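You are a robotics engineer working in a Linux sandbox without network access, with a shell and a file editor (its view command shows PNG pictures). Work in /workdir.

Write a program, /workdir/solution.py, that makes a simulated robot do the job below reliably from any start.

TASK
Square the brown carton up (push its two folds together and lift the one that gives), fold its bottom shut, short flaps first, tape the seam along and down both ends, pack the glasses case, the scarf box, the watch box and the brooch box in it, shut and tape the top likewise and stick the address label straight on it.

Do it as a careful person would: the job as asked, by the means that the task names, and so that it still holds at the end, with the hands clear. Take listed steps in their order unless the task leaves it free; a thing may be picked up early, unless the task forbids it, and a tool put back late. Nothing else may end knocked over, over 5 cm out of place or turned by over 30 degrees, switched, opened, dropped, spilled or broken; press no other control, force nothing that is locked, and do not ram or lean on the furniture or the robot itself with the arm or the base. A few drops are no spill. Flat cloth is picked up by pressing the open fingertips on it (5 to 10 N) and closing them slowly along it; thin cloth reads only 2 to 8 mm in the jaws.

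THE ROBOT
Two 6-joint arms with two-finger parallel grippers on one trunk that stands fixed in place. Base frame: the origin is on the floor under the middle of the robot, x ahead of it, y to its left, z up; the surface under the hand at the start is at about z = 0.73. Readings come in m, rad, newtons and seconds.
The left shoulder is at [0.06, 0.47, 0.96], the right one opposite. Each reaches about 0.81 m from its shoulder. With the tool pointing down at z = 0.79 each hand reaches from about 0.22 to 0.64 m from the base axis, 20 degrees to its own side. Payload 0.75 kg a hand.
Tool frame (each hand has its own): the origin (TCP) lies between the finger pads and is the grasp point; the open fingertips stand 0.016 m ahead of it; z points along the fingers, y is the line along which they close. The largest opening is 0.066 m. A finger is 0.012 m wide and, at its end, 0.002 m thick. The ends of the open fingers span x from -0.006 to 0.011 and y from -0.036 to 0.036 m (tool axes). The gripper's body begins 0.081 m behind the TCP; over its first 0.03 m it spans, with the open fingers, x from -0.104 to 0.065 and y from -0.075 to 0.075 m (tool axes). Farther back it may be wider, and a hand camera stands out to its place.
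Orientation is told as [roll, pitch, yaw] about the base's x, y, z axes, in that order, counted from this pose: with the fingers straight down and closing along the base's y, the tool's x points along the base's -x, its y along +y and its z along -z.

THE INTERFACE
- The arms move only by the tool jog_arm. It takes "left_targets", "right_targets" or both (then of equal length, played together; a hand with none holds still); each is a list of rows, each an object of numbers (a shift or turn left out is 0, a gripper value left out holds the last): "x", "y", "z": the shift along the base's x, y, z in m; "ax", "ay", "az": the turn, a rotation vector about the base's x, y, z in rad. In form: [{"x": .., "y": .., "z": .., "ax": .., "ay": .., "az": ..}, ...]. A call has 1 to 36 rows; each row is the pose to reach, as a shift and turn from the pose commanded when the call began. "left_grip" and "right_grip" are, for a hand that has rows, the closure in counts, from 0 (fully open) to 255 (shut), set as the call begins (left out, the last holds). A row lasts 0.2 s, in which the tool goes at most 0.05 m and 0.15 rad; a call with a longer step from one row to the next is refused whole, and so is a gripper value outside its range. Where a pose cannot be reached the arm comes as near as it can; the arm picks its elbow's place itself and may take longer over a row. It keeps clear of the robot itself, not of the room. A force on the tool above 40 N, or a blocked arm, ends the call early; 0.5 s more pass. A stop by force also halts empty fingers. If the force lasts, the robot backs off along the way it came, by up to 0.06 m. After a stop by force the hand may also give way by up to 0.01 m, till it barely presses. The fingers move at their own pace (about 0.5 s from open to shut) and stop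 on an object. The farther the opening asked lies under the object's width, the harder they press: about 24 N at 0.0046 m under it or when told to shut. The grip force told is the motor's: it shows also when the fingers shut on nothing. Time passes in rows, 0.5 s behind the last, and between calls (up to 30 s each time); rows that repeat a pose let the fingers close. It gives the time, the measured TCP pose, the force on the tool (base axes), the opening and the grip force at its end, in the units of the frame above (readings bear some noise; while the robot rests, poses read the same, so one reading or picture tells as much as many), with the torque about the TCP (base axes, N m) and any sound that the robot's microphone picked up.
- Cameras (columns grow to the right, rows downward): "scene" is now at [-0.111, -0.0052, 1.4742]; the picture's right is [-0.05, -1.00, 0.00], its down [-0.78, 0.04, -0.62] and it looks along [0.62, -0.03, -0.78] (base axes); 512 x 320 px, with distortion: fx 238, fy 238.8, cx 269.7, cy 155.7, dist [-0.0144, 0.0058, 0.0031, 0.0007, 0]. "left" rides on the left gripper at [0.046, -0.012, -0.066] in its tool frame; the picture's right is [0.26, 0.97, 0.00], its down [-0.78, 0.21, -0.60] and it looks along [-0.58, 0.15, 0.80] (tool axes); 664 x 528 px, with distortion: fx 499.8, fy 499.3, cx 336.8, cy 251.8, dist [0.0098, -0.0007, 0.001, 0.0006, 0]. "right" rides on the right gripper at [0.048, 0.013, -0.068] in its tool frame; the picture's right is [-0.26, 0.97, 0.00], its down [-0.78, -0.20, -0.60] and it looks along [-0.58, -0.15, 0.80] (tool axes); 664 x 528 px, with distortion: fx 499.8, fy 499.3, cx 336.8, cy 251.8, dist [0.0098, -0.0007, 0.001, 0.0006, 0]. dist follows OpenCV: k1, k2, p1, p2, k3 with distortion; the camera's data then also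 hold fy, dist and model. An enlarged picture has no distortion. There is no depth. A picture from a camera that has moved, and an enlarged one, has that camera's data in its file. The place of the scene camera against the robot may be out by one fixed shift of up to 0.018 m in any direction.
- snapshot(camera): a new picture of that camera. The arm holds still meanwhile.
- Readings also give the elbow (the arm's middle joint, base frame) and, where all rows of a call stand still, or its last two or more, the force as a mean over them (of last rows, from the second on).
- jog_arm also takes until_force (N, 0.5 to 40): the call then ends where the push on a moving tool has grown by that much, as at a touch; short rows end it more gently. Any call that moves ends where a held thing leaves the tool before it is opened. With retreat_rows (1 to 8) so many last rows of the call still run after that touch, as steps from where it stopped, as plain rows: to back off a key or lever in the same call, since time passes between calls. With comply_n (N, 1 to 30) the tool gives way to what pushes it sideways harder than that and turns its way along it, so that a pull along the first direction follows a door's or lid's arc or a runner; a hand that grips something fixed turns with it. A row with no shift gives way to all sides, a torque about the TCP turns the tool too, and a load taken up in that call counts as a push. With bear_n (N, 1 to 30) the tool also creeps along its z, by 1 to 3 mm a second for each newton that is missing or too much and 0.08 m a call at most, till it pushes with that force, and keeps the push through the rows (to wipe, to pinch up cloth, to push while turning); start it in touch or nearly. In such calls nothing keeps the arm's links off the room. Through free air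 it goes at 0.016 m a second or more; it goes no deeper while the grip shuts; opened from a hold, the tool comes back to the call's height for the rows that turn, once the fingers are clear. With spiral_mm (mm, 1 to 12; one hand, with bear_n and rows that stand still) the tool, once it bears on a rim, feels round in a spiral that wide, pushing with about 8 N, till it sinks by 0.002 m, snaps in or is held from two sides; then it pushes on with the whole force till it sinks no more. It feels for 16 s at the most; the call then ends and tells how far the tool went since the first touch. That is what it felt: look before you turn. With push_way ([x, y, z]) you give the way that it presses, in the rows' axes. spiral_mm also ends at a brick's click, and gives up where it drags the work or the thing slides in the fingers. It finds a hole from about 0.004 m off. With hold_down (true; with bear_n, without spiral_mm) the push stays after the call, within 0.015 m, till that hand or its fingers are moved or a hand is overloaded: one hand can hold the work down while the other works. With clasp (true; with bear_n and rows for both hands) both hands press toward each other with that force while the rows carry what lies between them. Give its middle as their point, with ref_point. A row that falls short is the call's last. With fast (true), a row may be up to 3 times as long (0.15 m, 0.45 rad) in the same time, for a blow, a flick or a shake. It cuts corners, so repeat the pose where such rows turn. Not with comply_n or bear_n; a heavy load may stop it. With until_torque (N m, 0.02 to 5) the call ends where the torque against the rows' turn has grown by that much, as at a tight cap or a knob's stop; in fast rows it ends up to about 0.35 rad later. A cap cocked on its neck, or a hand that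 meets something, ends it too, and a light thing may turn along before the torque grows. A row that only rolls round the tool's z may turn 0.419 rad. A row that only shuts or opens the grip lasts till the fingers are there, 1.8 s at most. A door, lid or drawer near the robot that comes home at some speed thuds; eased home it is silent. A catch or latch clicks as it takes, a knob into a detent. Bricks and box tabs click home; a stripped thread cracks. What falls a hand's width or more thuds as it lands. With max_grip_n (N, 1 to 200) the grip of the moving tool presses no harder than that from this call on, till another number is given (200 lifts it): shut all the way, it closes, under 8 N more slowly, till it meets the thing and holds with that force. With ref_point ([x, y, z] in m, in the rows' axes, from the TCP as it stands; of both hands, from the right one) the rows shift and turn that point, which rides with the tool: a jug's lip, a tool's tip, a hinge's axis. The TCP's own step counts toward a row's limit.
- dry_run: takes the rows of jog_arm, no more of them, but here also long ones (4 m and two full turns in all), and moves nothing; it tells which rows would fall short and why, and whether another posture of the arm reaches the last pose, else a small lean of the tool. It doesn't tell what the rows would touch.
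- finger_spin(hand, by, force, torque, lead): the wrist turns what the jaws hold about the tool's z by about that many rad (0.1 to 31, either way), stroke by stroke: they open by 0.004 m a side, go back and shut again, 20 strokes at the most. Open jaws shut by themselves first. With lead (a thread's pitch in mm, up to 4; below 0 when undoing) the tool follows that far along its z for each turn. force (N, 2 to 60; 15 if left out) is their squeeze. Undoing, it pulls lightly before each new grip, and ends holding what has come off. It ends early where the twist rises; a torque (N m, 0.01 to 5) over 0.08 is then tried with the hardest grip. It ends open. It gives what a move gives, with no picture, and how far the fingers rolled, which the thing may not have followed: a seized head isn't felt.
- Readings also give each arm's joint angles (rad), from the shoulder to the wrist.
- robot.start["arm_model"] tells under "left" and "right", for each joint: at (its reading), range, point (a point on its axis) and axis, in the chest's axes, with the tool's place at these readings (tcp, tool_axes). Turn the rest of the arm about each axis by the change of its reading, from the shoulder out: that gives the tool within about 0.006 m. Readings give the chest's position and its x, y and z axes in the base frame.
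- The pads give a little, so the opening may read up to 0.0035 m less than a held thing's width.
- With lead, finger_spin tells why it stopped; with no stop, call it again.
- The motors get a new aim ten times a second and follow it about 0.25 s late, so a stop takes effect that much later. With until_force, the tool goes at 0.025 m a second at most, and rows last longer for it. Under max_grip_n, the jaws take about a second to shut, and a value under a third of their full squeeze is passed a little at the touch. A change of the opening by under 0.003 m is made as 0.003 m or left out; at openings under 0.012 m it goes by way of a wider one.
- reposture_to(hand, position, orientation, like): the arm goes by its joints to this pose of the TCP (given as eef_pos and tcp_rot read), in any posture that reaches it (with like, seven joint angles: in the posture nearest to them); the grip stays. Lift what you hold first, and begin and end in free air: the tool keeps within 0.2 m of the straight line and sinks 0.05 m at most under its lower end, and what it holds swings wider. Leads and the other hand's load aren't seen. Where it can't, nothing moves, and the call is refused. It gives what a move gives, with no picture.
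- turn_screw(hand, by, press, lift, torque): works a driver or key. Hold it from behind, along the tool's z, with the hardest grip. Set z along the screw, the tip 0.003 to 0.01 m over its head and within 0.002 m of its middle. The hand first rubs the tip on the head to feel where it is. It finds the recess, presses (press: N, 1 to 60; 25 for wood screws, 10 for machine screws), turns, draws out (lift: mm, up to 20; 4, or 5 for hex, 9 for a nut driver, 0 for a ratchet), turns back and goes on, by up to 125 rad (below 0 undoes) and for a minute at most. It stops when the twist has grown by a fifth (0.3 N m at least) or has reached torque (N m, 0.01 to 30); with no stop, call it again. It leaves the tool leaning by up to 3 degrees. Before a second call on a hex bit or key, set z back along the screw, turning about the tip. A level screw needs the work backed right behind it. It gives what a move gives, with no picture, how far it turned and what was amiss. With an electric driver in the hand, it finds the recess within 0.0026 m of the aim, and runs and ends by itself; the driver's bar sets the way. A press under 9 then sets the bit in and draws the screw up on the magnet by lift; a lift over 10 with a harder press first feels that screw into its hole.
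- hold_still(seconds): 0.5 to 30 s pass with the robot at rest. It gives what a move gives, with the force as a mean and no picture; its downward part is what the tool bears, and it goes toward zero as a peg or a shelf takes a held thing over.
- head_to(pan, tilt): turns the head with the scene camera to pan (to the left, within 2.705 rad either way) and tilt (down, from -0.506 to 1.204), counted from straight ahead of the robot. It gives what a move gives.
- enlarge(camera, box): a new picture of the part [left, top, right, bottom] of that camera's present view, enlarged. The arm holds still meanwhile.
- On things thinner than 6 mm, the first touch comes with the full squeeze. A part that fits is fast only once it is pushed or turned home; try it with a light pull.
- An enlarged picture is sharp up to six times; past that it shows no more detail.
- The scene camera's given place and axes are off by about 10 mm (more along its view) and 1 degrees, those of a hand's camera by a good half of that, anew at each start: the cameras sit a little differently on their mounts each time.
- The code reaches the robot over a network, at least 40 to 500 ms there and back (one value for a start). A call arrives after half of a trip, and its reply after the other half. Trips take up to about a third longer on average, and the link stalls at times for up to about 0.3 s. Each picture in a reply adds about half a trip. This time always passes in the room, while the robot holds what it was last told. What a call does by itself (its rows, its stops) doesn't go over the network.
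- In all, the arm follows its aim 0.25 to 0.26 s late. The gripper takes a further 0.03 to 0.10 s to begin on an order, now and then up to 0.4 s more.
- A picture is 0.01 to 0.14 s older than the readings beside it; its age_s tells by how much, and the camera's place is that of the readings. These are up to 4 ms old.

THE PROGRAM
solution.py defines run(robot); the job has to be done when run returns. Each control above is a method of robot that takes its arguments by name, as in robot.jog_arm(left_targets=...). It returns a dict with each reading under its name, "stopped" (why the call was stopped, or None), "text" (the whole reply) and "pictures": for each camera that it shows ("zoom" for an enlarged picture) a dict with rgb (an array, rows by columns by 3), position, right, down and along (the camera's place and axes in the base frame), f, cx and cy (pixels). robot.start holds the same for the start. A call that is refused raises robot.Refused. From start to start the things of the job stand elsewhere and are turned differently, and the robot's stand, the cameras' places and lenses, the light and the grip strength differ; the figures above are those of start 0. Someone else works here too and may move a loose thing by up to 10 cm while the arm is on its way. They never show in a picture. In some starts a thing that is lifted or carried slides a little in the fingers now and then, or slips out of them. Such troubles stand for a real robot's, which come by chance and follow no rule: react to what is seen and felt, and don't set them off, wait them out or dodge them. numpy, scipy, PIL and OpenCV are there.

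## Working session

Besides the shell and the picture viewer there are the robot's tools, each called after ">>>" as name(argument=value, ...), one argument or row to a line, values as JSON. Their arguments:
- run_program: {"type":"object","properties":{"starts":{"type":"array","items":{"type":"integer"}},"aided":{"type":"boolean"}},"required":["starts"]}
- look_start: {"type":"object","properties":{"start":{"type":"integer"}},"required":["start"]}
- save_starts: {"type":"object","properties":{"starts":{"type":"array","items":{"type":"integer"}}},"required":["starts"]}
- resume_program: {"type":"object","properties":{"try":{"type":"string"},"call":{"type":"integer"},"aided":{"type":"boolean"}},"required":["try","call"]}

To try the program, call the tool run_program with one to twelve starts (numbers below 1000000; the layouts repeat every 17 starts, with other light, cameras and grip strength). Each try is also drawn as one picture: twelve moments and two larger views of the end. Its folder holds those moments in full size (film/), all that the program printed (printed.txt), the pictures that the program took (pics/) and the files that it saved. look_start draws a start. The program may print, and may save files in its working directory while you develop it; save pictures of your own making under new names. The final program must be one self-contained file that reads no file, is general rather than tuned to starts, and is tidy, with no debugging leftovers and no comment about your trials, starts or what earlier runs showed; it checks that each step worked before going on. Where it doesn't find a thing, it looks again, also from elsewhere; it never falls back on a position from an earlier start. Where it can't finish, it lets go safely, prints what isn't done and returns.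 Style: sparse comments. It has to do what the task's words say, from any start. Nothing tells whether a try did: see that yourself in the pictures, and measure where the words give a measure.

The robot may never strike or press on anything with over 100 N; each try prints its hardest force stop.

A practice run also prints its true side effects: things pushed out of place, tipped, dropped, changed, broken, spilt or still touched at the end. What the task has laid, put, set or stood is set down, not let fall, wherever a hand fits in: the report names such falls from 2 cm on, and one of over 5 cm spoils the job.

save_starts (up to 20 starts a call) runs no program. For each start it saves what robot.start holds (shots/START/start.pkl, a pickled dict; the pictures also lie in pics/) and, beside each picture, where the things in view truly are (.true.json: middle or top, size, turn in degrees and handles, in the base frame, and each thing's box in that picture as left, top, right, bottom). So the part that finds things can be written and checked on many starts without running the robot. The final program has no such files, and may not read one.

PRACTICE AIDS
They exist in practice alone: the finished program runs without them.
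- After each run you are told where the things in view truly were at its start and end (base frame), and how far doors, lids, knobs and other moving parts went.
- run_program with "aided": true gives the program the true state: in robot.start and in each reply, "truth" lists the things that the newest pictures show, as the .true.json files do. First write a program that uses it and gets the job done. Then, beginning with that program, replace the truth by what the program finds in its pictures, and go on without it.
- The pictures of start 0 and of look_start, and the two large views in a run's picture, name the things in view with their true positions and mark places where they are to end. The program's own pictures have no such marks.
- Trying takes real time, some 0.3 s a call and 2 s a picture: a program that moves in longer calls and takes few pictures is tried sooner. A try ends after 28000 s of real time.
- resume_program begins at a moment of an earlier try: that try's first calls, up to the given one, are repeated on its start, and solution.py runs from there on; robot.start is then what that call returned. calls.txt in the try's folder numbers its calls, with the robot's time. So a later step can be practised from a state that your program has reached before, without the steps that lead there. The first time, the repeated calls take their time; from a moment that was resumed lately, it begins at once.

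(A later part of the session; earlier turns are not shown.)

```bash
cd /workdir && cat src/60_tape.py
```

```text
# Taping

GUN_GRIP, GUN_MIDDLE, GUN_WEIGHT, GUN_DROOP = vec(-0.2, 0.037, -0.0115), vec(-0.12, 0.05, 0), 3.0, rad(42)
GUN_TAIL = vec(-0.24, 0.037, 0)
GUN_BALLS = vec((0, 0, 0, 0.03), (-0.05, 0.02, 0, 0.03), (-0.106, 0.061, 0, 0.06), (-0.2, 0.037, 0, 0.022), (-0.28, 0.037, 0, 0.022))
UPRIGHT, STEEP = 86, 75
# The handle rocks in the jaws and stays so: the nose is up by this much under its own weight, on the far wall and after that.
HANGING, PULLED, EASED = rad((-4.2, 3.5, 0.8))
END, TOP, DEPTH = LONG / 2 + BOARD + ROLLER, BOARD + ROLLER, 0.058


def hold_gun(rig, origin, axes):
    rig.gun = origin, axes
    rig.load["right"] = [np.c_[origin + GUN_BALLS[:, :3] @ axes.T, GUN_BALLS[:, 3]]]
    rig.weight["right"] = GUN_WEIGHT, origin + axes @ GUN_MIDDLE


def slipped(hold, droop=0.0, aside=0.0, rock=0.0):
    """The gun's origin and axes in the hand after it has turned about the grip and slid."""
    origin, axes = hold
    turned = axes @ turn(vec(rock / np.tan(GUN_DROOP), droop, rock))
    return origin + axes @ (GUN_GRIP + Z * aside) - turned @ GUN_GRIP, turned


def gun_arc(gun, grip, angles, skew):
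    """The hand on the gun's handle while this is raised about the nose, and then lifted off."""
    nose = gun.at(X * 0.005) * (1, 1, 0) + Z * TABLE
    points = [nose + turn(heading(gun.yaw + np.pi / 2) * rad(a)) @ (gun.at(grip) - nose) for a in angles]
    return [(p, rz(gun.yaw + rad(skew) + np.pi) @ DOWN) for p in points + [points[-1] + Z * 0.04]]


def gun_way(gun):
    return roomiest("right", [gun_arc(gun, GUN_GRIP, (0, 7, 15, 25, 35, 45), skew) for skew in (0, -4, 4, -8, 8)], 0.12)


def handy(gun):
    return not gun.flipped and min(slack("right", pose) for pose in gun_way(gun)) > -0.02


def homeward(gun, home):
    """Ways to raise the gun by its tail until it hangs, and to lay it down at home. The leaning hand decides to which side."""
    options = []
    for pull, skew in itertools.product((0, 0.5, 1), (0, 180)):
        up = gun_arc(gun, GUN_TAIL, range(0, 76, 15), skew)
        up = [tip_at(p + (up[0][0] - p) * (pull, pull, 0) - Z * 0.004, R) for p, R in up]
        down = [tip_at(p - Z * 0.002, turn(heading(home.yaw - np.pi / 2) * rad(lean)) @ R) for (p, R), lean in
                zip(gun_arc(home, GUN_TAIL, range(0, 76, 15), skew + 180 * gun.flipped), (0, 0, 0, 10, 20, 32, 32))]
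        options.append((up, down[::-1]))
    return max(options, key=lambda ways: min(0.15, *[slack("right", pose) for pose in ways[0] + ways[1]]))


def grasp_handle(rig, pose):
    rig.line("right", (pose[0] + Z * 0.035, pose[1]), speed=0.02)
    rig.settle("right")
    rig.line("right", pose, speed=0.01)
    if abs(rig.grip("right", 0, rest=6, max_grip_n=12) - 0.021) > 0.006:
        raise Failed("the jaws are not on the handle")


def bring_gun_home(rig, gun):
    up, down = homeward(gun, rig.home)
    grasp_handle(rig, up[0])
    rig.weight["right"] = GUN_WEIGHT, np.zeros(3)
    rig.line("right", *up[1:], speed=0.012)
    rig.load["right"] = [vec((0, 0, 0.13, 0.08), (0, 0, 0.22, 0.05))]
    rig.note("hanging")
    rig.go("right", down[0], pace=0.5)
    rig.note("hanging")
    rig.load["right"], rig.weight["right"] = (), (GUN_WEIGHT / 2, np.zeros(3))
    rig.line("right", *down[1:], speed=0.01, rest=1)
    rig.weight["right"] = 0.0, np.zeros(3)
    rig.grip("right", 0.05, max_grip_n=200)
    rig.shift("right", Z * 0.08, speed=0.02)
    keep(rig, rig.home)


def fetch_gun(rig):
    """In a light grip the gun's nose stays down as the handle is raised, until the handle rests against the gripper's body."""
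    def hover(gun):
        p, R = gun_way(gun)[0] if handy(gun) or not rig.home else homeward(gun, rig.home)[0][0]
        rig.go("right", (p + Z * 0.09, R), grip=0.055)

    def find(gun):
        return keep(rig, rig.search("tape gun", lambda view: spot_gun(rig, view, gun) or spot_flipped_gun(rig, view), gun.middle, 3.2, ["right"]))

    def take(way):
        grasp_handle(rig, way[0])
        rig.weight["right"] = GUN_WEIGHT / 2, np.zeros(3)
        rig.line("right", *way[1:-1], (way[-2][0] + Z * 0.008, way[-2][1]), speed=0.012)
        rig.grip("right", 0, rest=6, max_grip_n=200)
        axes = (ry(-GUN_DROOP) @ DOWN @ rz(np.pi)).T
        hold_gun(rig, *slipped((axes @ -GUN_GRIP, axes), aside=0.009))
        rig.line("right", way[-1], speed=0.02)
        if not holding(rig, "right"):
            raise Failed("the tape gun has left the hand")

    for _ in range(5):
        gun = approach(rig.things["tape gun"], hover, find)
        rig.home = rig.home or gun
        try:
            if handy(gun):
                return take(gun_way(gun))
            bring_gun_home(rig, gun)
        except Failed as trouble:
            print("Taking the tape gun again:", trouble)
            rig.gun = None
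            rig.withdraw("right")
    raise Failed("the tape gun cannot be taken")


def put_gun_back(rig):
    """Sets the sunken nose down first and lays the handle down round it."""
    way = gun_way(keep(rig, rig.home))[::-1]
    rig.go("right", way[0], pace=0.6)
    rig.line("right", way[1], speed=0.01)
    rig.weight["right"] = 0.0, np.zeros(3)
    rig.line("right", *way[2:], speed=0.01, rest=1, max_grip_n=12)
    rig.grip("right", 0.05, max_grip_n=200)
    rig.load["right"], rig.gun = (), None
    rig.shift("right", Z * 0.08, speed=0.02)


def beside_seam(box, up=0.0, press=0.0):
    """The open left hand with both fingertips on the left flap, out of the gun's way."""
    way = unit(box.along * 0.3 - box.across)
    point = box.at(-0.005, 0.062, BOARD + 0.004 + up)
    return pressing("left", tip_at(point, facing(slanted(way, 50), way)), -Z * press, point)


class Taping:
    """Rolls tape up the far end, along the seam and down the near end. The left hand holds the flaps until the tape does."""

    def __init__(self, rig, astride):
        self.rig, self.box, self.astride = rig, rig.things["carton"].near_yaw(0), astride
        self.aside, self.force, self.rock, self.lean = 0.0, 1.0, 0.0, 0.0

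    def pose(self, along, up, pitch=STEEP, ahead=0.0, press=0.0):
        """The roller on the seam's line and the gun's nose down by pitch."""
        box = self.box
        push = (box.along * ahead - Z * press) * self.force
        gun = facing(self.lean * Z - box.across, box.along * np.cos(rad(pitch)) - Z * np.sin(rad(pitch)))
        origin, axes = slipped(self.rig.gun, rock=self.rock)
        point, R = box.at(along, self.aside, up), gun @ axes.T
        return pressing("right", (point - R @ origin, R), push, point)

    def roll(self, *steps, speed=0.006, **options):
        self.rig.line("right", *[self.pose(*s) for s in steps], speed=speed, swing=0.06, **options)

    def where(self):
        p, R = self.rig.pose("right")
        return (p + R @ slipped(self.rig.gun, rock=self.rock)[0] - self.box.at(0, 0)) @ rz(self.box.yaw)

    def see_gun(self, spread):
        """Fits how the gun sits in the hand. Neither the tape on the carton nor the roll's card core tells anything."""
        def shape(x, parts=(GUN_ROLL, GUN_HANDLE, GUN_STRIP)):
            origin, axes = slipped(rig.gun, *x, self.rock)
            return [p + (origin + part @ axes.T) @ R.T for part in parts]

        rig, box = self.rig, self.box
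        if not holding(rig, "right"):
            raise Failed("the tape gun has left the hand")
        p, R = rig.pose("right")
        view = rig.zoom(shape((0, 0))[0].mean(0), 3.6)
        strip = outline(view, [slab(box.middle, box.yaw, LONG + 0.012, 0.052, box.rim - 0.05, box.rim + BOARD)])
        found = evidence(rig, view, ["red", "tape"]) - strip * evidence(rig, view, ["tape"], [])
        for reach in (1, 3):
            x = fit([(view, found, shape)], np.zeros(2), vec(spread) * reach, stay=60)
            match, seen = edge_match(view, found * (1 - outline(view, shape(x, [GUN_CORE]))), shape(x, [GUN_ROLL]))
            print(f"   hold {np.degrees(x[0]):.1f} {x[1] * 1000:.1f} match {match:.2f} {seen:.2f}", end="")  #dev
            if match > 0.72 and seen > 0.15 and abs(x).max() < 0.3:
                hold_gun(rig, *slipped(rig.gun, *x))
                return True
        return False

    def look(self):
        """The gun hides the carton's far end, so only a shift across the seam is believed."""
        box = find_box(self.rig, self.box)
        self.box = keep(self.rig, Box(box.at((self.box.middle - box.middle) @ box.along, 0), box.yaw, box.rim, box.flaps))
        self.see_gun((0.025, 0.0003))
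        gshow(self)

    def arrive(self):
        self.rock = HANGING
        for along in (0.12, 0.09, 0.06):
            self.rig.go("right", self.pose(along, 0.09), pace=0.6)
            if self.see_gun((0.06, 0.007)):
                gshow(self, "arrived")
                return
        raise Failed("the tape gun is not seen in the hand")

    def correct(self, error):
        """The roller is so far, in the carton's axes, from where it was thought to be."""
        origin, axes = self.rig.gun
        hold_gun(self.rig, origin + rz(self.box.yaw) @ error @ self.rig.pose("right")[1], axes)

    def bear(self, along, up, pitch, ahead, press):
        """Presses the roller on the carton, and learns from where it comes to rest how far it is from the hand."""
        out = unit((-ahead, 0, press))
        for _ in range(8):
            self.roll((along, up, pitch, ahead, press), rest=1)
            miss = np.clip((self.where() - (along, 0, up)) @ out, -0.005, 0.01)
            self.correct(-out * miss)
            print(f"   give {miss * 1000:.1f}", end="")  #dev
            if abs(miss) < 0.002:
                return
        raise Failed("the roller does not come to bear on the carton")

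    def bear_on_line(self, along, up=TOP, pitch=STEEP, ahead=0, press=5):
        """The roller is eased and set right if it has run off the seam's line."""
        self.bear(along, up, pitch, ahead, press)
        self.look()
        if abs(self.where()[1] - self.aside) > 0.004:
            self.roll((along, up, pitch), (along - 0.003 * np.sign(ahead), up + 0.003 * np.sign(press), pitch), rest=1)
            self.rig.settle("right")
            self.roll((along, up, pitch))
            self.bear(along, up, pitch, ahead, press)
            gshow(self, "righted")

    def far_end(self):
        self.roll((END + 0.014, 0.04, UPRIGHT), (END + 0.014, -DEPTH, UPRIGHT), speed=0.012)
        self.rig.settle("right")
        gshow(self, "before")
        self.rock = PULLED
        self.bear_on_line(END, -DEPTH, UPRIGHT, -3.5, 0)
        self.bear(END, -0.032, UPRIGHT - 2, -3.5, 0)
        self.roll((END, -0.004, UPRIGHT - 4, -3.5), speed=0.005, rest=1)
        gshow(self, "up")
        self.rock = EASED
        self.roll((END + 0.004, 0.002), (END, TOP + 0.018), (0.105, TOP + 0.018), speed=0.01)
        self.rig.settle("right")

    def make_way(self):
        rig, box = self.rig, self.box
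        if self.astride:
            rig.line("left", on_seam(box, HOLD), on_seam(box, HOLD - 0.01, 0.02, 0.03), on_seam(box, HOLD - 0.03, 0.1, 0.05), speed=0.02)
        elif norm(rig.aim["left"][0] - beside_seam(box)[0]) < 0.1:
            rig.line("left", (rig.pose("left")[0] + Z * 0.03, rig.pose("left")[1]), speed=0.015)
        self.astride = False
        rig.go("left", beside_seam(box, 0.04), grip=FULL)
        rig.settle("left")
        rig.line("left", beside_seam(box), beside_seam(box, 0, 9), speed=0.01)

    def seam(self):
        """Tells whether it got to the end."""
        stops, rips = (0.105, 0.075, 0.03, -0.02, -0.075, -0.125), self.rig.rips
        for here, there in zip(stops, stops[1:]):
            self.bear_on_line(here)
            if self.astride and there < 0:
                if self.rig.rips == rips:
                    self.roll((here, TOP), (here, TOP + 0.08))
                    return False
                self.make_way()
            self.roll((there, TOP, STEEP, 0, 5))
        return True

    def near_end(self):
        """The jaws bear the push best if the gun lies as flat as the robot's platform allows, and leans against the gripper."""
        pitch = 20 if self.box.rim > LOW_RIM else 33
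        self.roll((-END + 0.004, TOP - 0.002, STEEP, 0, 2), (-END - 0.016, 0.014))
        self.rig.settle("right")
        self.look()
        mark(self.rig, "off")
        self.rock, self.lean = HANGING, 0.12
        self.roll((-END - 0.024, 0.012, pitch), (-END - 0.024, -0.008, pitch), speed=0.012)
        self.rig.settle("right")
        self.correct(X * 0.005)
        for depth in (0.008, 0.032, DEPTH):
            self.bear(-END, -depth, pitch, 3.1, 0)
            gshow(self, "wall")
        self.roll((-END - 0.015, -DEPTH + 0.005, pitch), (-END - 0.03, 0.02, pitch), (-END - 0.035, 0.06, 45), speed=0.012)
        self.lean = 0.0

    def strip(self, far, top, near):
        self.arrive()
        if far:
            self.far_end()
        if top and not self.seam():
            return
        if near and not top:
            self.rock = EASED
            self.roll((0.05, 0.06), (-0.09, 0.06), (-0.09, TOP + 0.018), speed=0.02)
            self.bear_on_line(-0.09)
        if near:
            self.near_end()
        else:
            self.rig.shift("right", Z * 0.08, speed=0.012)


def taped(view, middles, across):
    """Which of these spots on a wall show tape: it is redder than the card on either side."""
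    redness = tint(view.rgb) @ np.float32((1, -1, 0))
    strip, card = [view.sample(vec([[m + Z * a + across * b * s for a in (-0.004, 0, 0.004) for b in offsets for s in (-1, 1)]
                                    for m in middles]), redness) for offsets in ((0.002, 0.007, 0.012), (0.036, 0.04, 0.044))]
    print("   cells", (np.median(strip, 1) - np.median(card, 1)).round(2))  #dev
    return np.median(strip, 1) - np.median(card, 1) > 0.12


def seam_taped(rig, box):
    """Which stretches of the seam, from the near end on, show tape."""
    spots = [box.at(a, b, BOARD) for a in np.linspace(-0.108, 0.108, 10) for b in (-0.012, -0.006, 0.006, 0.012)]
    view = rig.zoom(box.at(-0.02, 0), 3.2)
    shares = view.sample(vec(spots).reshape(10, 4, 3), evidence(rig, view, ["tape"], ["carton", "table"])).mean(1)
    print("   cells", shares.round(1))  #dev
    return shares > 0.2


def end_taped(rig, box, end):
    """The far end is out of the scene camera's view, so the right hand goes and looks."""
    spots = [box.at(end * (LONG / 2 + BOARD), 0, -depth) for depth in (0.01, 0.03, 0.049)]
    if end < 0:
        view = rig.zoom(spots[1], 4)
    else:
        view = rig.peer("right", spots[1], [box.at(*at) for at in ((0.21, 0, 0.12), (0.19, -0.03, 0.14), (0.19, -0.08, 0.13), (0.17, -0.04, 0.15))])
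    rig.walls = getattr(rig, "walls", []) + [view.sample(plane(box.at(end * (LONG / 2 + BOARD), .07, .015), -Z * .0005, -box.across * .0005, 200, 280))]; cv2.imwrite("walls.png", np.hstack(rig.walls)[..., ::-1])  #dev
    return taped(view, spots, box.across) if view else np.ones(3, bool)


def tape_seam(rig, astride):
    """Lays a strip, and more tape wherever a bare spot shows."""
    taping, far, top, near = Taping(rig, astride), *np.zeros((3, 3), bool)
    for taping.aside, taping.force in ((0, 1), (0, 1.15), (-0.006, 1.15), (0.006, 1.25)):
        if not taping.astride:
            taping.make_way()
        fetch_gun(rig)
        taping.box = find_box(rig, taping.box)
        mark(rig, "gun")
        taping.strip(not far.all(), not top.all(), not near.all())
        put_gun_back(rig)
        box = taping.box = find_box(rig, taping.box)
        far = far if far.all() else end_taped(rig, box, 1)
        top, near = seam_taped(rig, box) & (not taping.astride), end_taped(rig, box, -1)
        if far.all() and top.all() and near.all():
            break
    if not (far[:2].all() and top.all() and near[:2].all()):
        raise Failed("the tape does not cover the seam and both ends")
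    rig.line("left", beside_seam(box), beside_seam(box, 0.05))
    rig.home = None
```

```bash
cd /workdir && cat src/10_geometry.py src/20_rig.py
```

```text
"""Squares, folds, tapes, packs and labels a carton with two arms."""
import contextlib
import itertools

import cv2
import numpy as np
from scipy.optimize import least_squares
from scipy.spatial.transform import Rotation

HANDS = ("left", "right")
SIDE = {"left": 1, "right": -1}
TABLE = 0.73
FULL = 0.066
X, Y, Z = np.eye(3)
DOWN = np.diag([-1.0, 1.0, -1.0])
rad = np.radians


class Failed(Exception):
    """A step did not work and trying again has not helped."""


def vec(*a):
    return np.array(a[0] if len(a) == 1 else a, float)


def norm(v):
    return float(np.linalg.norm(v))


def unit(v):
    return vec(v) / norm(v)


def wrap(a, period=2 * np.pi):
    return (a + period / 2) % period - period / 2


def heading(a):
    return vec(np.cos(a), np.sin(a), 0)


def bearing(v):
    return float(np.arctan2(v[1], v[0]))


def turn(v):
    return Rotation.from_rotvec(v).as_matrix()


def rotvec(R):
    return Rotation.from_matrix(R).as_rotvec()


def spin(axis, a):
    """Rotation matrices about base axis 0, 1 or 2."""
    a = np.asarray(a, float)
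    R = np.zeros(a.shape + (3, 3))
    i, j = (axis + 1) % 3, (axis + 2) % 3
    R[..., axis, axis] = 1
    R[..., i, i] = R[..., j, j] = np.cos(a)
    R[..., j, i] = np.sin(a)
    R[..., i, j] = -np.sin(a)
    return R


def rx(a):
    return spin(0, a)


def ry(a):
    return spin(1, a)


def rz(a):
    return spin(2, a)


def facing(z, x):
    """Tool axes with the fingers along z and the tool's x as near x as can be."""
    z = unit(z)
    x = unit(x - z * (x @ z))
    return np.c_[x, np.cross(z, x), z]


def slanted(way, degrees):
    """Downward, leaning by so many degrees toward a level way."""
    return unit(way) * np.sin(rad(degrees)) - Z * np.cos(rad(degrees))


def tip_at(point, R):
    return point - 0.016 * R[:, 2], R


def between(a, b, t):
    return a[0] + (b[0] - a[0]) * t, turn(rotvec(b[1] @ a[1].T) * t) @ a[1]


# Arm kinematics

LOWER = vec(-3.0, -1.8, 0.035, -2.92, 0.15, -2.92)
UPPER = vec(3.0, 1.2217, 3.106, 2.92, 2.199, 2.92)
STIFFNESS = vec(62, 220, 200, 20, 40, 15)
SAG = vec(0, 0.035, 0.03, 0.07, 0.035, 0)
FRICTION = vec(2.4, 0, 4.4, 3.3, 4.3, 3) / 1000
LOAD_FRICTION = vec(0, 0.027, 0.0086, 0, 0, 0)
UPPER_ARM = vec(0.0595, 0, 0.3)


def shoulder(hand):
    return vec(0.06, 0.47 * SIDE[hand], 0.96)


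def chain(hand, q):
    """TCP, tool axes, elbow and wrist for one or many sets of joint angles."""
    q, s = np.asarray(q), -SIDE[hand]
    R = rz(s * q[..., 0]) @ ry(q[..., 1])
    elbow = shoulder(hand) + R @ UPPER_ARM
    R = R @ ry(q[..., 2])
    wrist = elbow + 0.3 * R[..., 2]
    R = R @ rz(s * q[..., 3]) @ ry(q[..., 4]) @ rz(s * q[..., 5])
    return wrist + 0.2 * R[..., 2], R, elbow, wrist


def forward(hand, q):
    return chain(hand, q)[:2]


def inverse(hand, p, R):
    """Joint angles for a pose; the arm is stretched toward one that is too far."""
    w = p - 0.2 * R[:, 2] - shoulder(hand)
    link, kink = norm(UPPER_ARM), np.arctan2(UPPER_ARM[0], UPPER_ARM[2])
    bend = np.arccos(np.clip((w @ w - link ** 2 - 0.09) / (0.6 * link), -1, 1))
    lean = np.arctan2(norm(w[:2]), w[2]) - np.arctan2(0.3 * np.sin(bend), link + 0.3 * np.cos(bend))
    M = (rz(bearing(w)) @ ry(lean + bend)).T @ R
    s = -SIDE[hand]
    return vec(s * bearing(w), lean - kink, bend + kink, s * np.arctan2(M[1, 2], M[0, 2]),
               np.arccos(np.clip(M[2, 2], -1, 1)), s * np.arctan2(M[2, 1], -M[2, 0]))


def slack(hand, pose):
    """How far, in rad, the nearest joint is from its end or the arm from being stretched."""
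    q = inverse(hand, *pose)
    return min((q - LOWER).min(), (UPPER - q).min(), (q[2] - 0.33) / 2)


def levers(hand, q, local):
    """How a point on the tool moves with each joint."""
    p, R = forward(hand, q + np.eye(7, 6) * 1e-5)
    points = p + R @ local
    return (points[:6] - points[6]) / 1e-5


def pressing(hand, pose, force, point):
    """The pose to command so that the soft arm, held at this pose, exerts this force at a point."""
    q = inverse(hand, *pose)
    return forward(hand, q + levers(hand, q, pose[1].T @ (point - pose[0])) @ force / STIFFNESS)


# Clearance: the arm is a set of balls, the room a set of upright boxes

HAND_BALLS = vec([(0, s * y, z, r) for s in (-1, 1) for y, z, r in
                  ((0.028, 0.006, 0.012), (0.034, -0.02, 0.018), (0.04, -0.05, 0.026), (0.05, -0.1, 0.03))]
                 + [(0, 0, -0.1, 0.035), (-0.05, 0, -0.1, 0.03), (-0.08, 0, -0.1, 0.028),
                    (0.046, 0, -0.072, 0.024), (0, 0, -0.15, 0.042), (0, 0, -0.2, 0.042)])


def balls(hand, q, load=()):
    p, R, elbow, wrist = chain(hand, np.atleast_2d(q))
    local = np.vstack([HAND_BALLS, *load])
    t = np.linspace(0, 0.85, 6)[:, None]
    centres = np.concatenate([p[:, None] + np.einsum("nij,kj->nki", R, local[:, :3]),
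                              elbow[:, None] + t * (wrist - elbow)[:, None]], 1)
    return centres, np.r_[local[:, 3], np.full(len(t), 0.04)]


def block(centre, yaw, half_x, half_y, top):
    return vec(centre[0], centre[1], yaw, half_x, half_y, top)


def gap_to_blocks(centres, radii, blocks):
    b = vec(blocks)
    d = centres[..., None, :2] - b[:, :2]
    c, s = np.cos(b[:, 2]), np.sin(b[:, 2])
    out = np.stack([abs(d[..., 0] * c + d[..., 1] * s) - b[:, 3], abs(d[..., 1] * c - d[..., 0] * s) - b[:, 4],
                    centres[..., None, 2] - b[:, 5]])
    gap = np.linalg.norm(np.maximum(out, 0), axis=0) + np.minimum(out.max(0), 0)
    return (gap.min(-1) - radii).min(-1)


def hand_points(opening):
    """The hand in finer detail than its balls."""
    fingers = [(x, s * (opening / 2 + 0.001 + min(0.46 * d, 0.026)), 0.016 - d, 0.001) for d in (0, 0.012, 0.025, 0.04, 0.055, 0.065)
               for x in (-0.41 * d, 0.004, 0.009 + 0.2 * d + 0.007 * (d > 0.06)) for s in (-1, 1)]
    body = [(x, y, -0.082, 0.01) for x in (-0.012, 0.012) for y in np.linspace(-0.066, 0.066, 5)]
    return np.vstack([fingers, body, (0.054, 0, -0.085, 0.02), (-0.05, 0, -0.11, 0.025), (-0.085, 0, -0.105, 0.024), HAND_BALLS[-2:]])


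def clearance(hand, pose, blocks, points=hand_points(FULL)):
    centres, radii = balls(hand, inverse(hand, *pose))
    centres = np.vstack([pose[0] + points[:, :3] @ pose[1].T, centres[0, len(HAND_BALLS):]])
    return gap_to_blocks(centres, np.r_[points[:, 3], radii[len(HAND_BALLS):]], blocks)


def gap_between(a, b):
    d = np.linalg.norm(a[0][:, :, None] - b[0][:, None], axis=-1) - a[1][:, None] - b[1]
    return d.min((1, 2))


def joint_line(points, step):
    out = [points[0][None]]
        n = int(abs(b - a).max() / step) + 1
        out.append(a + (b - a) * np.arange(1, n + 1)[:, None] / n)
    return np.vstack(out)


# Cameras

class View:
    """A picture with the place and axes (right, down, along) of its camera."""

    shares, weight = None, 1.0

    def __init__(self, picture):
        self.rgb = np.ascontiguousarray(picture["rgb"], np.uint8)
        self.place = vec(picture["position"])
        u, _, v = np.linalg.svd(np.c_[picture["right"], picture["down"], picture["along"]])
        self.axes = u @ v
        self.focal = vec(picture["f"], picture.get("fy", picture["f"]))
        self.middle = vec(picture["cx"], picture["cy"])
        self.dist = vec(picture.get("dist", np.zeros(5)))

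    def pixel(self, points):
        d = (np.asarray(points, float) - self.place) @ self.axes
        x, y = np.moveaxis(np.clip(d[..., :2] / np.maximum(d[..., 2:], 1e-3), -2, 2), -1, 0)
        k1, k2, p1, p2, k3 = self.dist
        r = x * x + y * y
        g = 1 + k1 * r + k2 * r ** 2 + k3 * r ** 3
        bent = [x * g + 2 * p1 * x * y + p2 * (r + 2 * x * x), y * g + 2 * p2 * x * y + p1 * (r + 2 * y * y)]
        return np.stack(bent, -1) * self.focal + self.middle

    def sees(self, points, margin=2):
        uv = self.pixel(points)
        return ((uv > margin) & (uv < vec(self.rgb.shape[1::-1]) - 1 - margin)).all(-1)

    def sample(self, grid, image=None):
        uv = self.pixel(grid).astype(np.float32)
        return cv2.remap(self.rgb if image is None else image, uv[..., 0], uv[..., 1], cv2.INTER_LINEAR)


def plane(origin, down, right, rows, cols):
    return origin + np.arange(rows)[:, None, None] * down + np.arange(cols)[:, None] * right


# Motion

ROOM = {"table": block((0, 0), 0, 3, 3, TABLE), "platform": block((-0.81, 0), 0, 1, 1, 0.85),
        "mast": block((-1, 0), 0, 1, 0.25, 2),
        "left base": block((0.06, 0.47), 0, 0.06, 0.06, 0.98), "right base": block((0.06, -0.47), 0, 0.06, 0.06, 0.98)}
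PARK = {"left": (vec(0.32, 0.5, 1.02), DOWN), "right": (vec(0.3, -0.64, 1.02), DOWN)}


class Rig:
    """Moves the arms in true coordinates and takes pictures with corrected cameras."""

    def __init__(self, robot):
        self.robot, self.now = robot, robot.start
        self.offset = {h: np.zeros(6) for h in HANDS}
        self.askew = {c: np.zeros(6) for c in HANDS + ("scene",)}
        self.sent = {h: self.reading(h) for h in HANDS}
        self.aim = dict(self.sent)
        self.trim = {h: np.zeros(6) for h in HANDS}
        self.drift = {h: np.zeros(6) for h in HANDS}
        self.weight = {h: (0.0, np.zeros(3)) for h in HANDS}
        self.unsure = set(HANDS)
        self.load = {h: () for h in HANDS}
        self.blocks = dict(ROOM, unseen=block((0, 0), 0, 3, 3, 0.82), back=block((1.66, 0), 0, 1, 3, 0.98))
        self.mount, self.overview, self.table_tint, self.things = {}, None, {}, {}
        self.rise, self.edge, self.rips, self.gun, self.home = np.zeros(3), 0.2, 0, None, None
        for h in HANDS:
            view, (p, R) = View(robot.start["pictures"][h]), self.reading(h)
            self.mount[h] = R.T @ (view.place - p), R.T @ view.axes

    def reading(self, hand):
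        return vec(self.now[hand + "_eef_pos"]), Rotation.from_euler("xyz", self.now[hand + "_tcp_rot"]).as_matrix() @ DOWN

    def joints(self, hand):
        return np.delete(vec(self.now[hand + "_joint angles"]), 2) + self.offset[hand]

    def pose(self, hand):
        p, R = forward(hand, self.joints(hand))
        return p + self.rise, R

    def tip(self, hand):
        p, R = self.pose(hand)
        return p + 0.016 * R[:, 2]

    def width(self, hand):
        return self.now[hand + "_gripper_width"]

    def allowance(self, hand, q):
        """What the joints must be told beyond their aim, for their offsets, sag and friction."""
        lift = levers(hand, q, vec(-0.02, 0, -0.1))[:, 2]
        newtons, point = self.weight[hand]
        return (SAG * lift + newtons * levers(hand, q, point)[:, 2] / STIFFNESS + self.trim[hand] - self.offset[hand]
                + (FRICTION + LOAD_FRICTION * abs(lift)) * self.drift[hand])

    def adopt(self, hand):
        """Takes the read pose as the commanded one."""
        self.sent[hand], self.aim[hand] = self.reading(hand), self.pose(hand)
        self.trim[hand], self.drift[hand] = np.zeros(6), np.zeros(6)

    def follow(self, ways, speed=0.03, swing=0.12, rest=0, grips=None, **options):
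        """Leads the hands through equally long lists of poses."""
        def split(starts, ends, length, angle):
            n = 1 + int(max(max(norm(b[0] - a[0]) / length, norm(rotvec(b[1] @ a[1].T)) / angle) for a, b in zip(starts, ends)))
            return [[between(a, b, (i + 1) / n) for a, b in zip(starts, ends)] for i in range(n)]

        def told(hand, pose):
            q = inverse(hand, *pose)
            if slack(hand, pose) < -0.1:
                raise Failed(f"the {hand} hand cannot reach {pose[0].round(2)}")
            self.drift[hand] = np.clip(self.drift[hand] + (q - inverse(hand, *self.aim[hand])) / 0.003, -1, 1)
            self.aim[hand] = pose
            p, R = forward(hand, q + self.allowance(hand, q))
            return forward(hand, np.clip(inverse(hand, p - self.rise, R), np.minimum(LOWER, -UPPER), UPPER - 0.003))

        steps = [[self.sent[h] for h in ways]]
        for poses in zip(*ways.values()):
            for step in split([self.aim[h] for h in ways], poses, speed, swing):
                steps += split(steps[-1], [told(h, pose) for h, pose in zip(ways, step)], 0.0495, 0.149)
        rows = dict(zip(ways, map(list, zip(*steps))))
        rows = {h: r[1:] + r[-1:] * rest for h, r in rows.items()}
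        for h, opening in (grips or {}).items():
            options[h + "_grip"] = int(round(255 * (1 - np.clip(opening / 0.066, 0, 1))))
        while any(rows.values()):
            n = min(next((i for i, (_, R) in enumerate(r) if i == 36 or norm(rotvec(R @ self.sent[h][1].T)) > 2.8), len(r))
                    for h, r in rows.items())
            for h, r in rows.items():
                p0, R0 = self.sent[h]
                options[h + "_targets"] = [dict(zip(("x", "y", "z", "ax", "ay", "az"), np.r_[p - p0, rotvec(R @ R0.T)].tolist()))
                                           for p, R in r[:n]]
            self.now = self.robot.jog_arm(**options)
            self.rips += sum(line.count("rip") for line in self.now["text"].splitlines() if line.startswith("heard"))
            why = self.now["stopped"] or ("out of reach" if "out of reach" in self.now["text"] else None)
            if why:
                for h in ways:
                    self.adopt(h)
                    self.unsure.add(h)
                    if "left the tool" in why and (len(ways) == 1 or h + " hand" in why):
                        self.load[h], self.weight[h] = (), (0.0, np.zeros(3))
                raise Failed(why)
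            for h, r in rows.items():
                self.sent[h], rows[h] = r[n - 1], r[n:]

    def lead(self, steps, **options):
        self.follow({h: [step[h] for step in steps] for h in HANDS}, **options)

    def line(self, hand, *poses, grip=None, **options):
        self.follow({hand: poses}, grips=None if grip is None else {hand: grip}, **options)

    def shift(self, hand, by, **options):
        self.line(hand, (self.aim[hand][0] + by, self.aim[hand][1]), **options)

    def grip(self, hand, opening, rest=3, **options):
        self.line(hand, self.aim[hand], grip=opening, rest=rest, **options)
        return self.width(hand)

    def settle(self, *hands, within=0.002):
        """Takes out what is left between the aimed and the reached pose."""
        for _ in range(3):
            off = [h for h in hands if norm(self.aim[h][0] - self.pose(h)[0]) > within
                   or norm(rotvec(self.aim[h][1] @ self.pose(h)[1].T)) > 12 * within]
            if not off:
                return
            for h in off:
                miss = inverse(h, *self.aim[h]) - inverse(h, *self.pose(h))
                self.trim[h] = np.clip(self.trim[h] + miss, -0.05, 0.05)
                self.drift[h] = np.clip(self.drift[h] + miss / 0.003, -1, 1)
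            self.follow({h: [self.aim[h]] for h in off}, rest=1)

    def effort(self, ways):
        """The force with which hands push these ways, judged by how far they stay behind."""
        lag = sum((self.aim[h][0] - self.pose(h)[0]) @ way for h, way in ways.items())
        return lag / sum((pressing(h, self.aim[h], way, self.tip(h))[0] - self.aim[h][0]) @ way for h, way in ways.items())

    def resync(self, hand):
        """After a stop the commanded pose is not known exactly, so it is set anew."""
        told = self.reading(hand)
        try:
            self.now = self.robot.reposture_to(hand=hand, position=told[0].tolist(), orientation=list(self.now[hand + "_tcp_rot"]),
                                               like=list(self.now[hand + "_joint angles"]))
        except self.robot.Refused:
            return
        self.adopt(hand)
        self.sent[hand] = told
        self.unsure.discard(hand)

    def route(self, hand, goal, beside):
        other = HANDS[1 - HANDS.index(hand)]
        still = balls(other, beside, self.load[other])
        start = inverse(hand, *self.aim[hand])

        def gaps(q):
            moving = balls(hand, q, self.load[hand])
            return np.minimum(gap_to_blocks(*moving, list(self.blocks.values())), gap_between(moving, still))

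        ends, rng = gaps(vec(start, goal)) - 0.004, np.random.default_rng(0)
        if gap_between(balls(hand, goal, self.load[hand]), still)[0] < -0.01:
            return None
        up = vec(0, -0.25, 0, 0, 0, 0)
        tries = [[start + up * a, goal + up * b] for a, b in ((0, 0), (0, 1), (1, 0), (1, 1), (2, 1), (1, 2), (2, 2))]
        for spread in np.linspace(0.1, 0.9, 500):
            tries.append([start + (goal - start) * t + up + rng.normal(0, spread, 6) for t in (0.25, 0.75)])
        for vias in tries:
            q = joint_line([start, *[v if norm(v - e) == 0 else np.clip(v, LOWER + 0.12, UPPER - 0.12)
                                     for v, e in zip(vias, (start, goal))], goal], 0.035)
            need = np.minimum(np.minimum(ends[0] + 0.08 * abs(q - start).max(1), ends[1] + 0.08 * abs(q - goal).max(1)), 0.02)
            if q[:, 2].min() > min(0.33, start[2], goal[2]) - 0.01 and (gaps(q) > need).all():
                return q
        return None

    def travel(self, goals, pace=1.0, grips=None):
        """Brings hands to poses through free air, by their joints."""
        for h in self.unsure & set(goals):
            self.resync(h)
        for order in (list(goals), list(goals)[::-1])[:len(goals)]:
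            at, routes = {h: inverse(h, *self.aim[h]) for h in HANDS}, {}
            for h in order:
                at[h] = inverse(h, *goals[h])
                routes[h] = self.route(h, at[h], at[HANDS[1 - HANDS.index(h)]])
                self.trim[h] = np.zeros(6)
            if all(q is not None for q in routes.values()):
                break
        else:
            raise Failed("no free way for the " + " and ".join(goals) + " arm")
        n, timed = 1, {}
        for h, q in routes.items():
            p, R = forward(h, q)
            cost = np.max([np.linalg.norm(np.diff(p, axis=0), axis=1) / 0.04, abs(np.diff(q, axis=0)).max(1) / 0.17,
                           Rotation.from_matrix(R[1:] @ R[:-1].transpose(0, 2, 1)).magnitude() / 0.13], 0)
            timed[h] = np.r_[0, np.cumsum(cost + 1e-9)] / pace
            n = max(n, int(timed[h][-1]) + 1)
        rows = {h: np.c_[tuple(np.interp(np.linspace(0, t[-1], n + 1)[1:], t, c) for c in routes[h].T)] for h, t in timed.items()}
        together = len(rows) == 1 or gap_between(*[balls(h, rows[h], self.load[h]) for h in HANDS]).min() > 0.02
        for group in [list(rows)] if together else [[h] for h in rows]:
            self.follow({h: list(zip(*forward(h, rows[h]))) for h in group}, speed=0.05, swing=0.15, rest=1,
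                        grips={h: g for h, g in (grips or {}).items() if h in group})

    def go(self, hand, pose, grip=None, pace=1.0):
        self.travel({hand: pose}, pace, None if grip is None else {hand: grip})

    def park(self, *hands):
        away = {h: PARK[h] for h in hands if norm(self.aim[h][0] - PARK[h][0]) > 0.03}
        if away:
            self.travel(away)

    def withdraw(self, *hands):
        """Eases off, lets go and backs the hands away along their fingers and upward, as far as they easily can."""
        for h in hands:
            self.resync(h)
            self.load[h], self.weight[h] = (), (0.0, np.zeros(3))
        for h in hands:
            p, R = self.aim[h]
            away = max(((p - R[:, 2] * back + Z * up, R) for back, up in ((0.04, 0.05), (0.07, 0), (0, 0.06), (0.03, 0))),
                       key=lambda pose: min(slack(h, pose), 0.02))
            with contextlib.suppress(Failed):
                self.grip(h, min(self.width(h) + 0.012, FULL), max_grip_n=200)
                self.line(h, away, speed=0.015)
        self.park(*hands)

    def others(self, *names):
        return [b for name, b in self.blocks.items() if name not in names]

    def camera(self, name, given, offset=None, askew=None):
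        """Where a camera truly is. Given is its told place and axes or, on a hand, the arm's read joints."""
        e = self.askew[name] if askew is None else askew
        if name == "scene":
            return given[0] + e[:3] + self.rise, turn(e[3:]) @ given[1]
        p, R = forward(name, given + (self.offset[name] if offset is None else offset))
        return p + R @ (self.mount[name][0] + e[:3]) + self.rise, R @ turn(e[3:]) @ self.mount[name][1]

    def corrected(self, name, picture):
        view = View(picture)
        view.name, view.given = name, (view.place, view.axes)
        if name != "scene":
            R = view.axes @ self.mount[name][1].T
            view.given = inverse(name, view.place - R @ self.mount[name][0], R)
        view.place, view.axes = self.camera(name, view.given)
        return view

    def look(self, name):
        return self.corrected(name, self.robot.snapshot(camera=name)["pictures"][name])

    def zoom(self, point, times):
        """An enlarged picture of the scene camera round a point."""
        if self.overview is None:
            self.overview = self.look("scene")
        size = vec(self.overview.rgb.shape[1::-1])
        half = size / times / 2
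        uv = np.clip(self.overview.pixel(point), half, size - 1 - half)
        reply = self.robot.enlarge(camera="scene", box=[int(v) for v in np.r_[uv - half, uv + half]])
        return self.corrected("scene", reply["pictures"]["zoom"])

    def glances(self, point, times, free=()):
        """Ever wider pictures of a place, then with the free hands out of the way, then from these hands."""
        yield self.zoom(point, times)
        yield self.zoom(point, times * 0.65)
        if free:
            self.park(*free)
            yield self.zoom(point, times * 0.8)
            yield self.zoom(point, 1.8)
        for hand in free:
            view = self.peer(hand, point, [point + vec(dx, SIDE[hand] * dy, up) for dx, dy, up in
                                           ((0, 0.15, 0.33), (-0.1, 0.25, 0.3), (-0.15, 0, 0.3))])
            self.park(hand)
            if view:
                yield view

    def search(self, what, spot, point, times, free=()):
        for view in self.glances(point, times, free):
            found = spot(view)
            if found:
                return found
        raise Failed(f"the {what} is not seen as it should be")

    def peer(self, hand, target, places):
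        """A picture of a point from the first of these camera places that the hand can take."""
        for place in places:
            poses = [(place - R @ self.mount[hand][0], R) for R in (facing(target - place, heading(a) + 0.01 * Z) @ self.mount[hand][1].T
                                                                    for a in np.linspace(0, 2 * np.pi, 24, endpoint=False))]
            poses.sort(key=lambda pose: abs(inverse(hand, *pose)[5]) * 0.05 - min(slack(hand, pose), 0.25))
            for pose in poses[:12]:
                if slack(hand, pose) > 0.05 and gap_to_blocks(*balls(hand, inverse(hand, *pose)), list(self.blocks.values()))[0] > 0.02:
                    self.go(hand, pose)
                    return self.look(hand)
        return None
```

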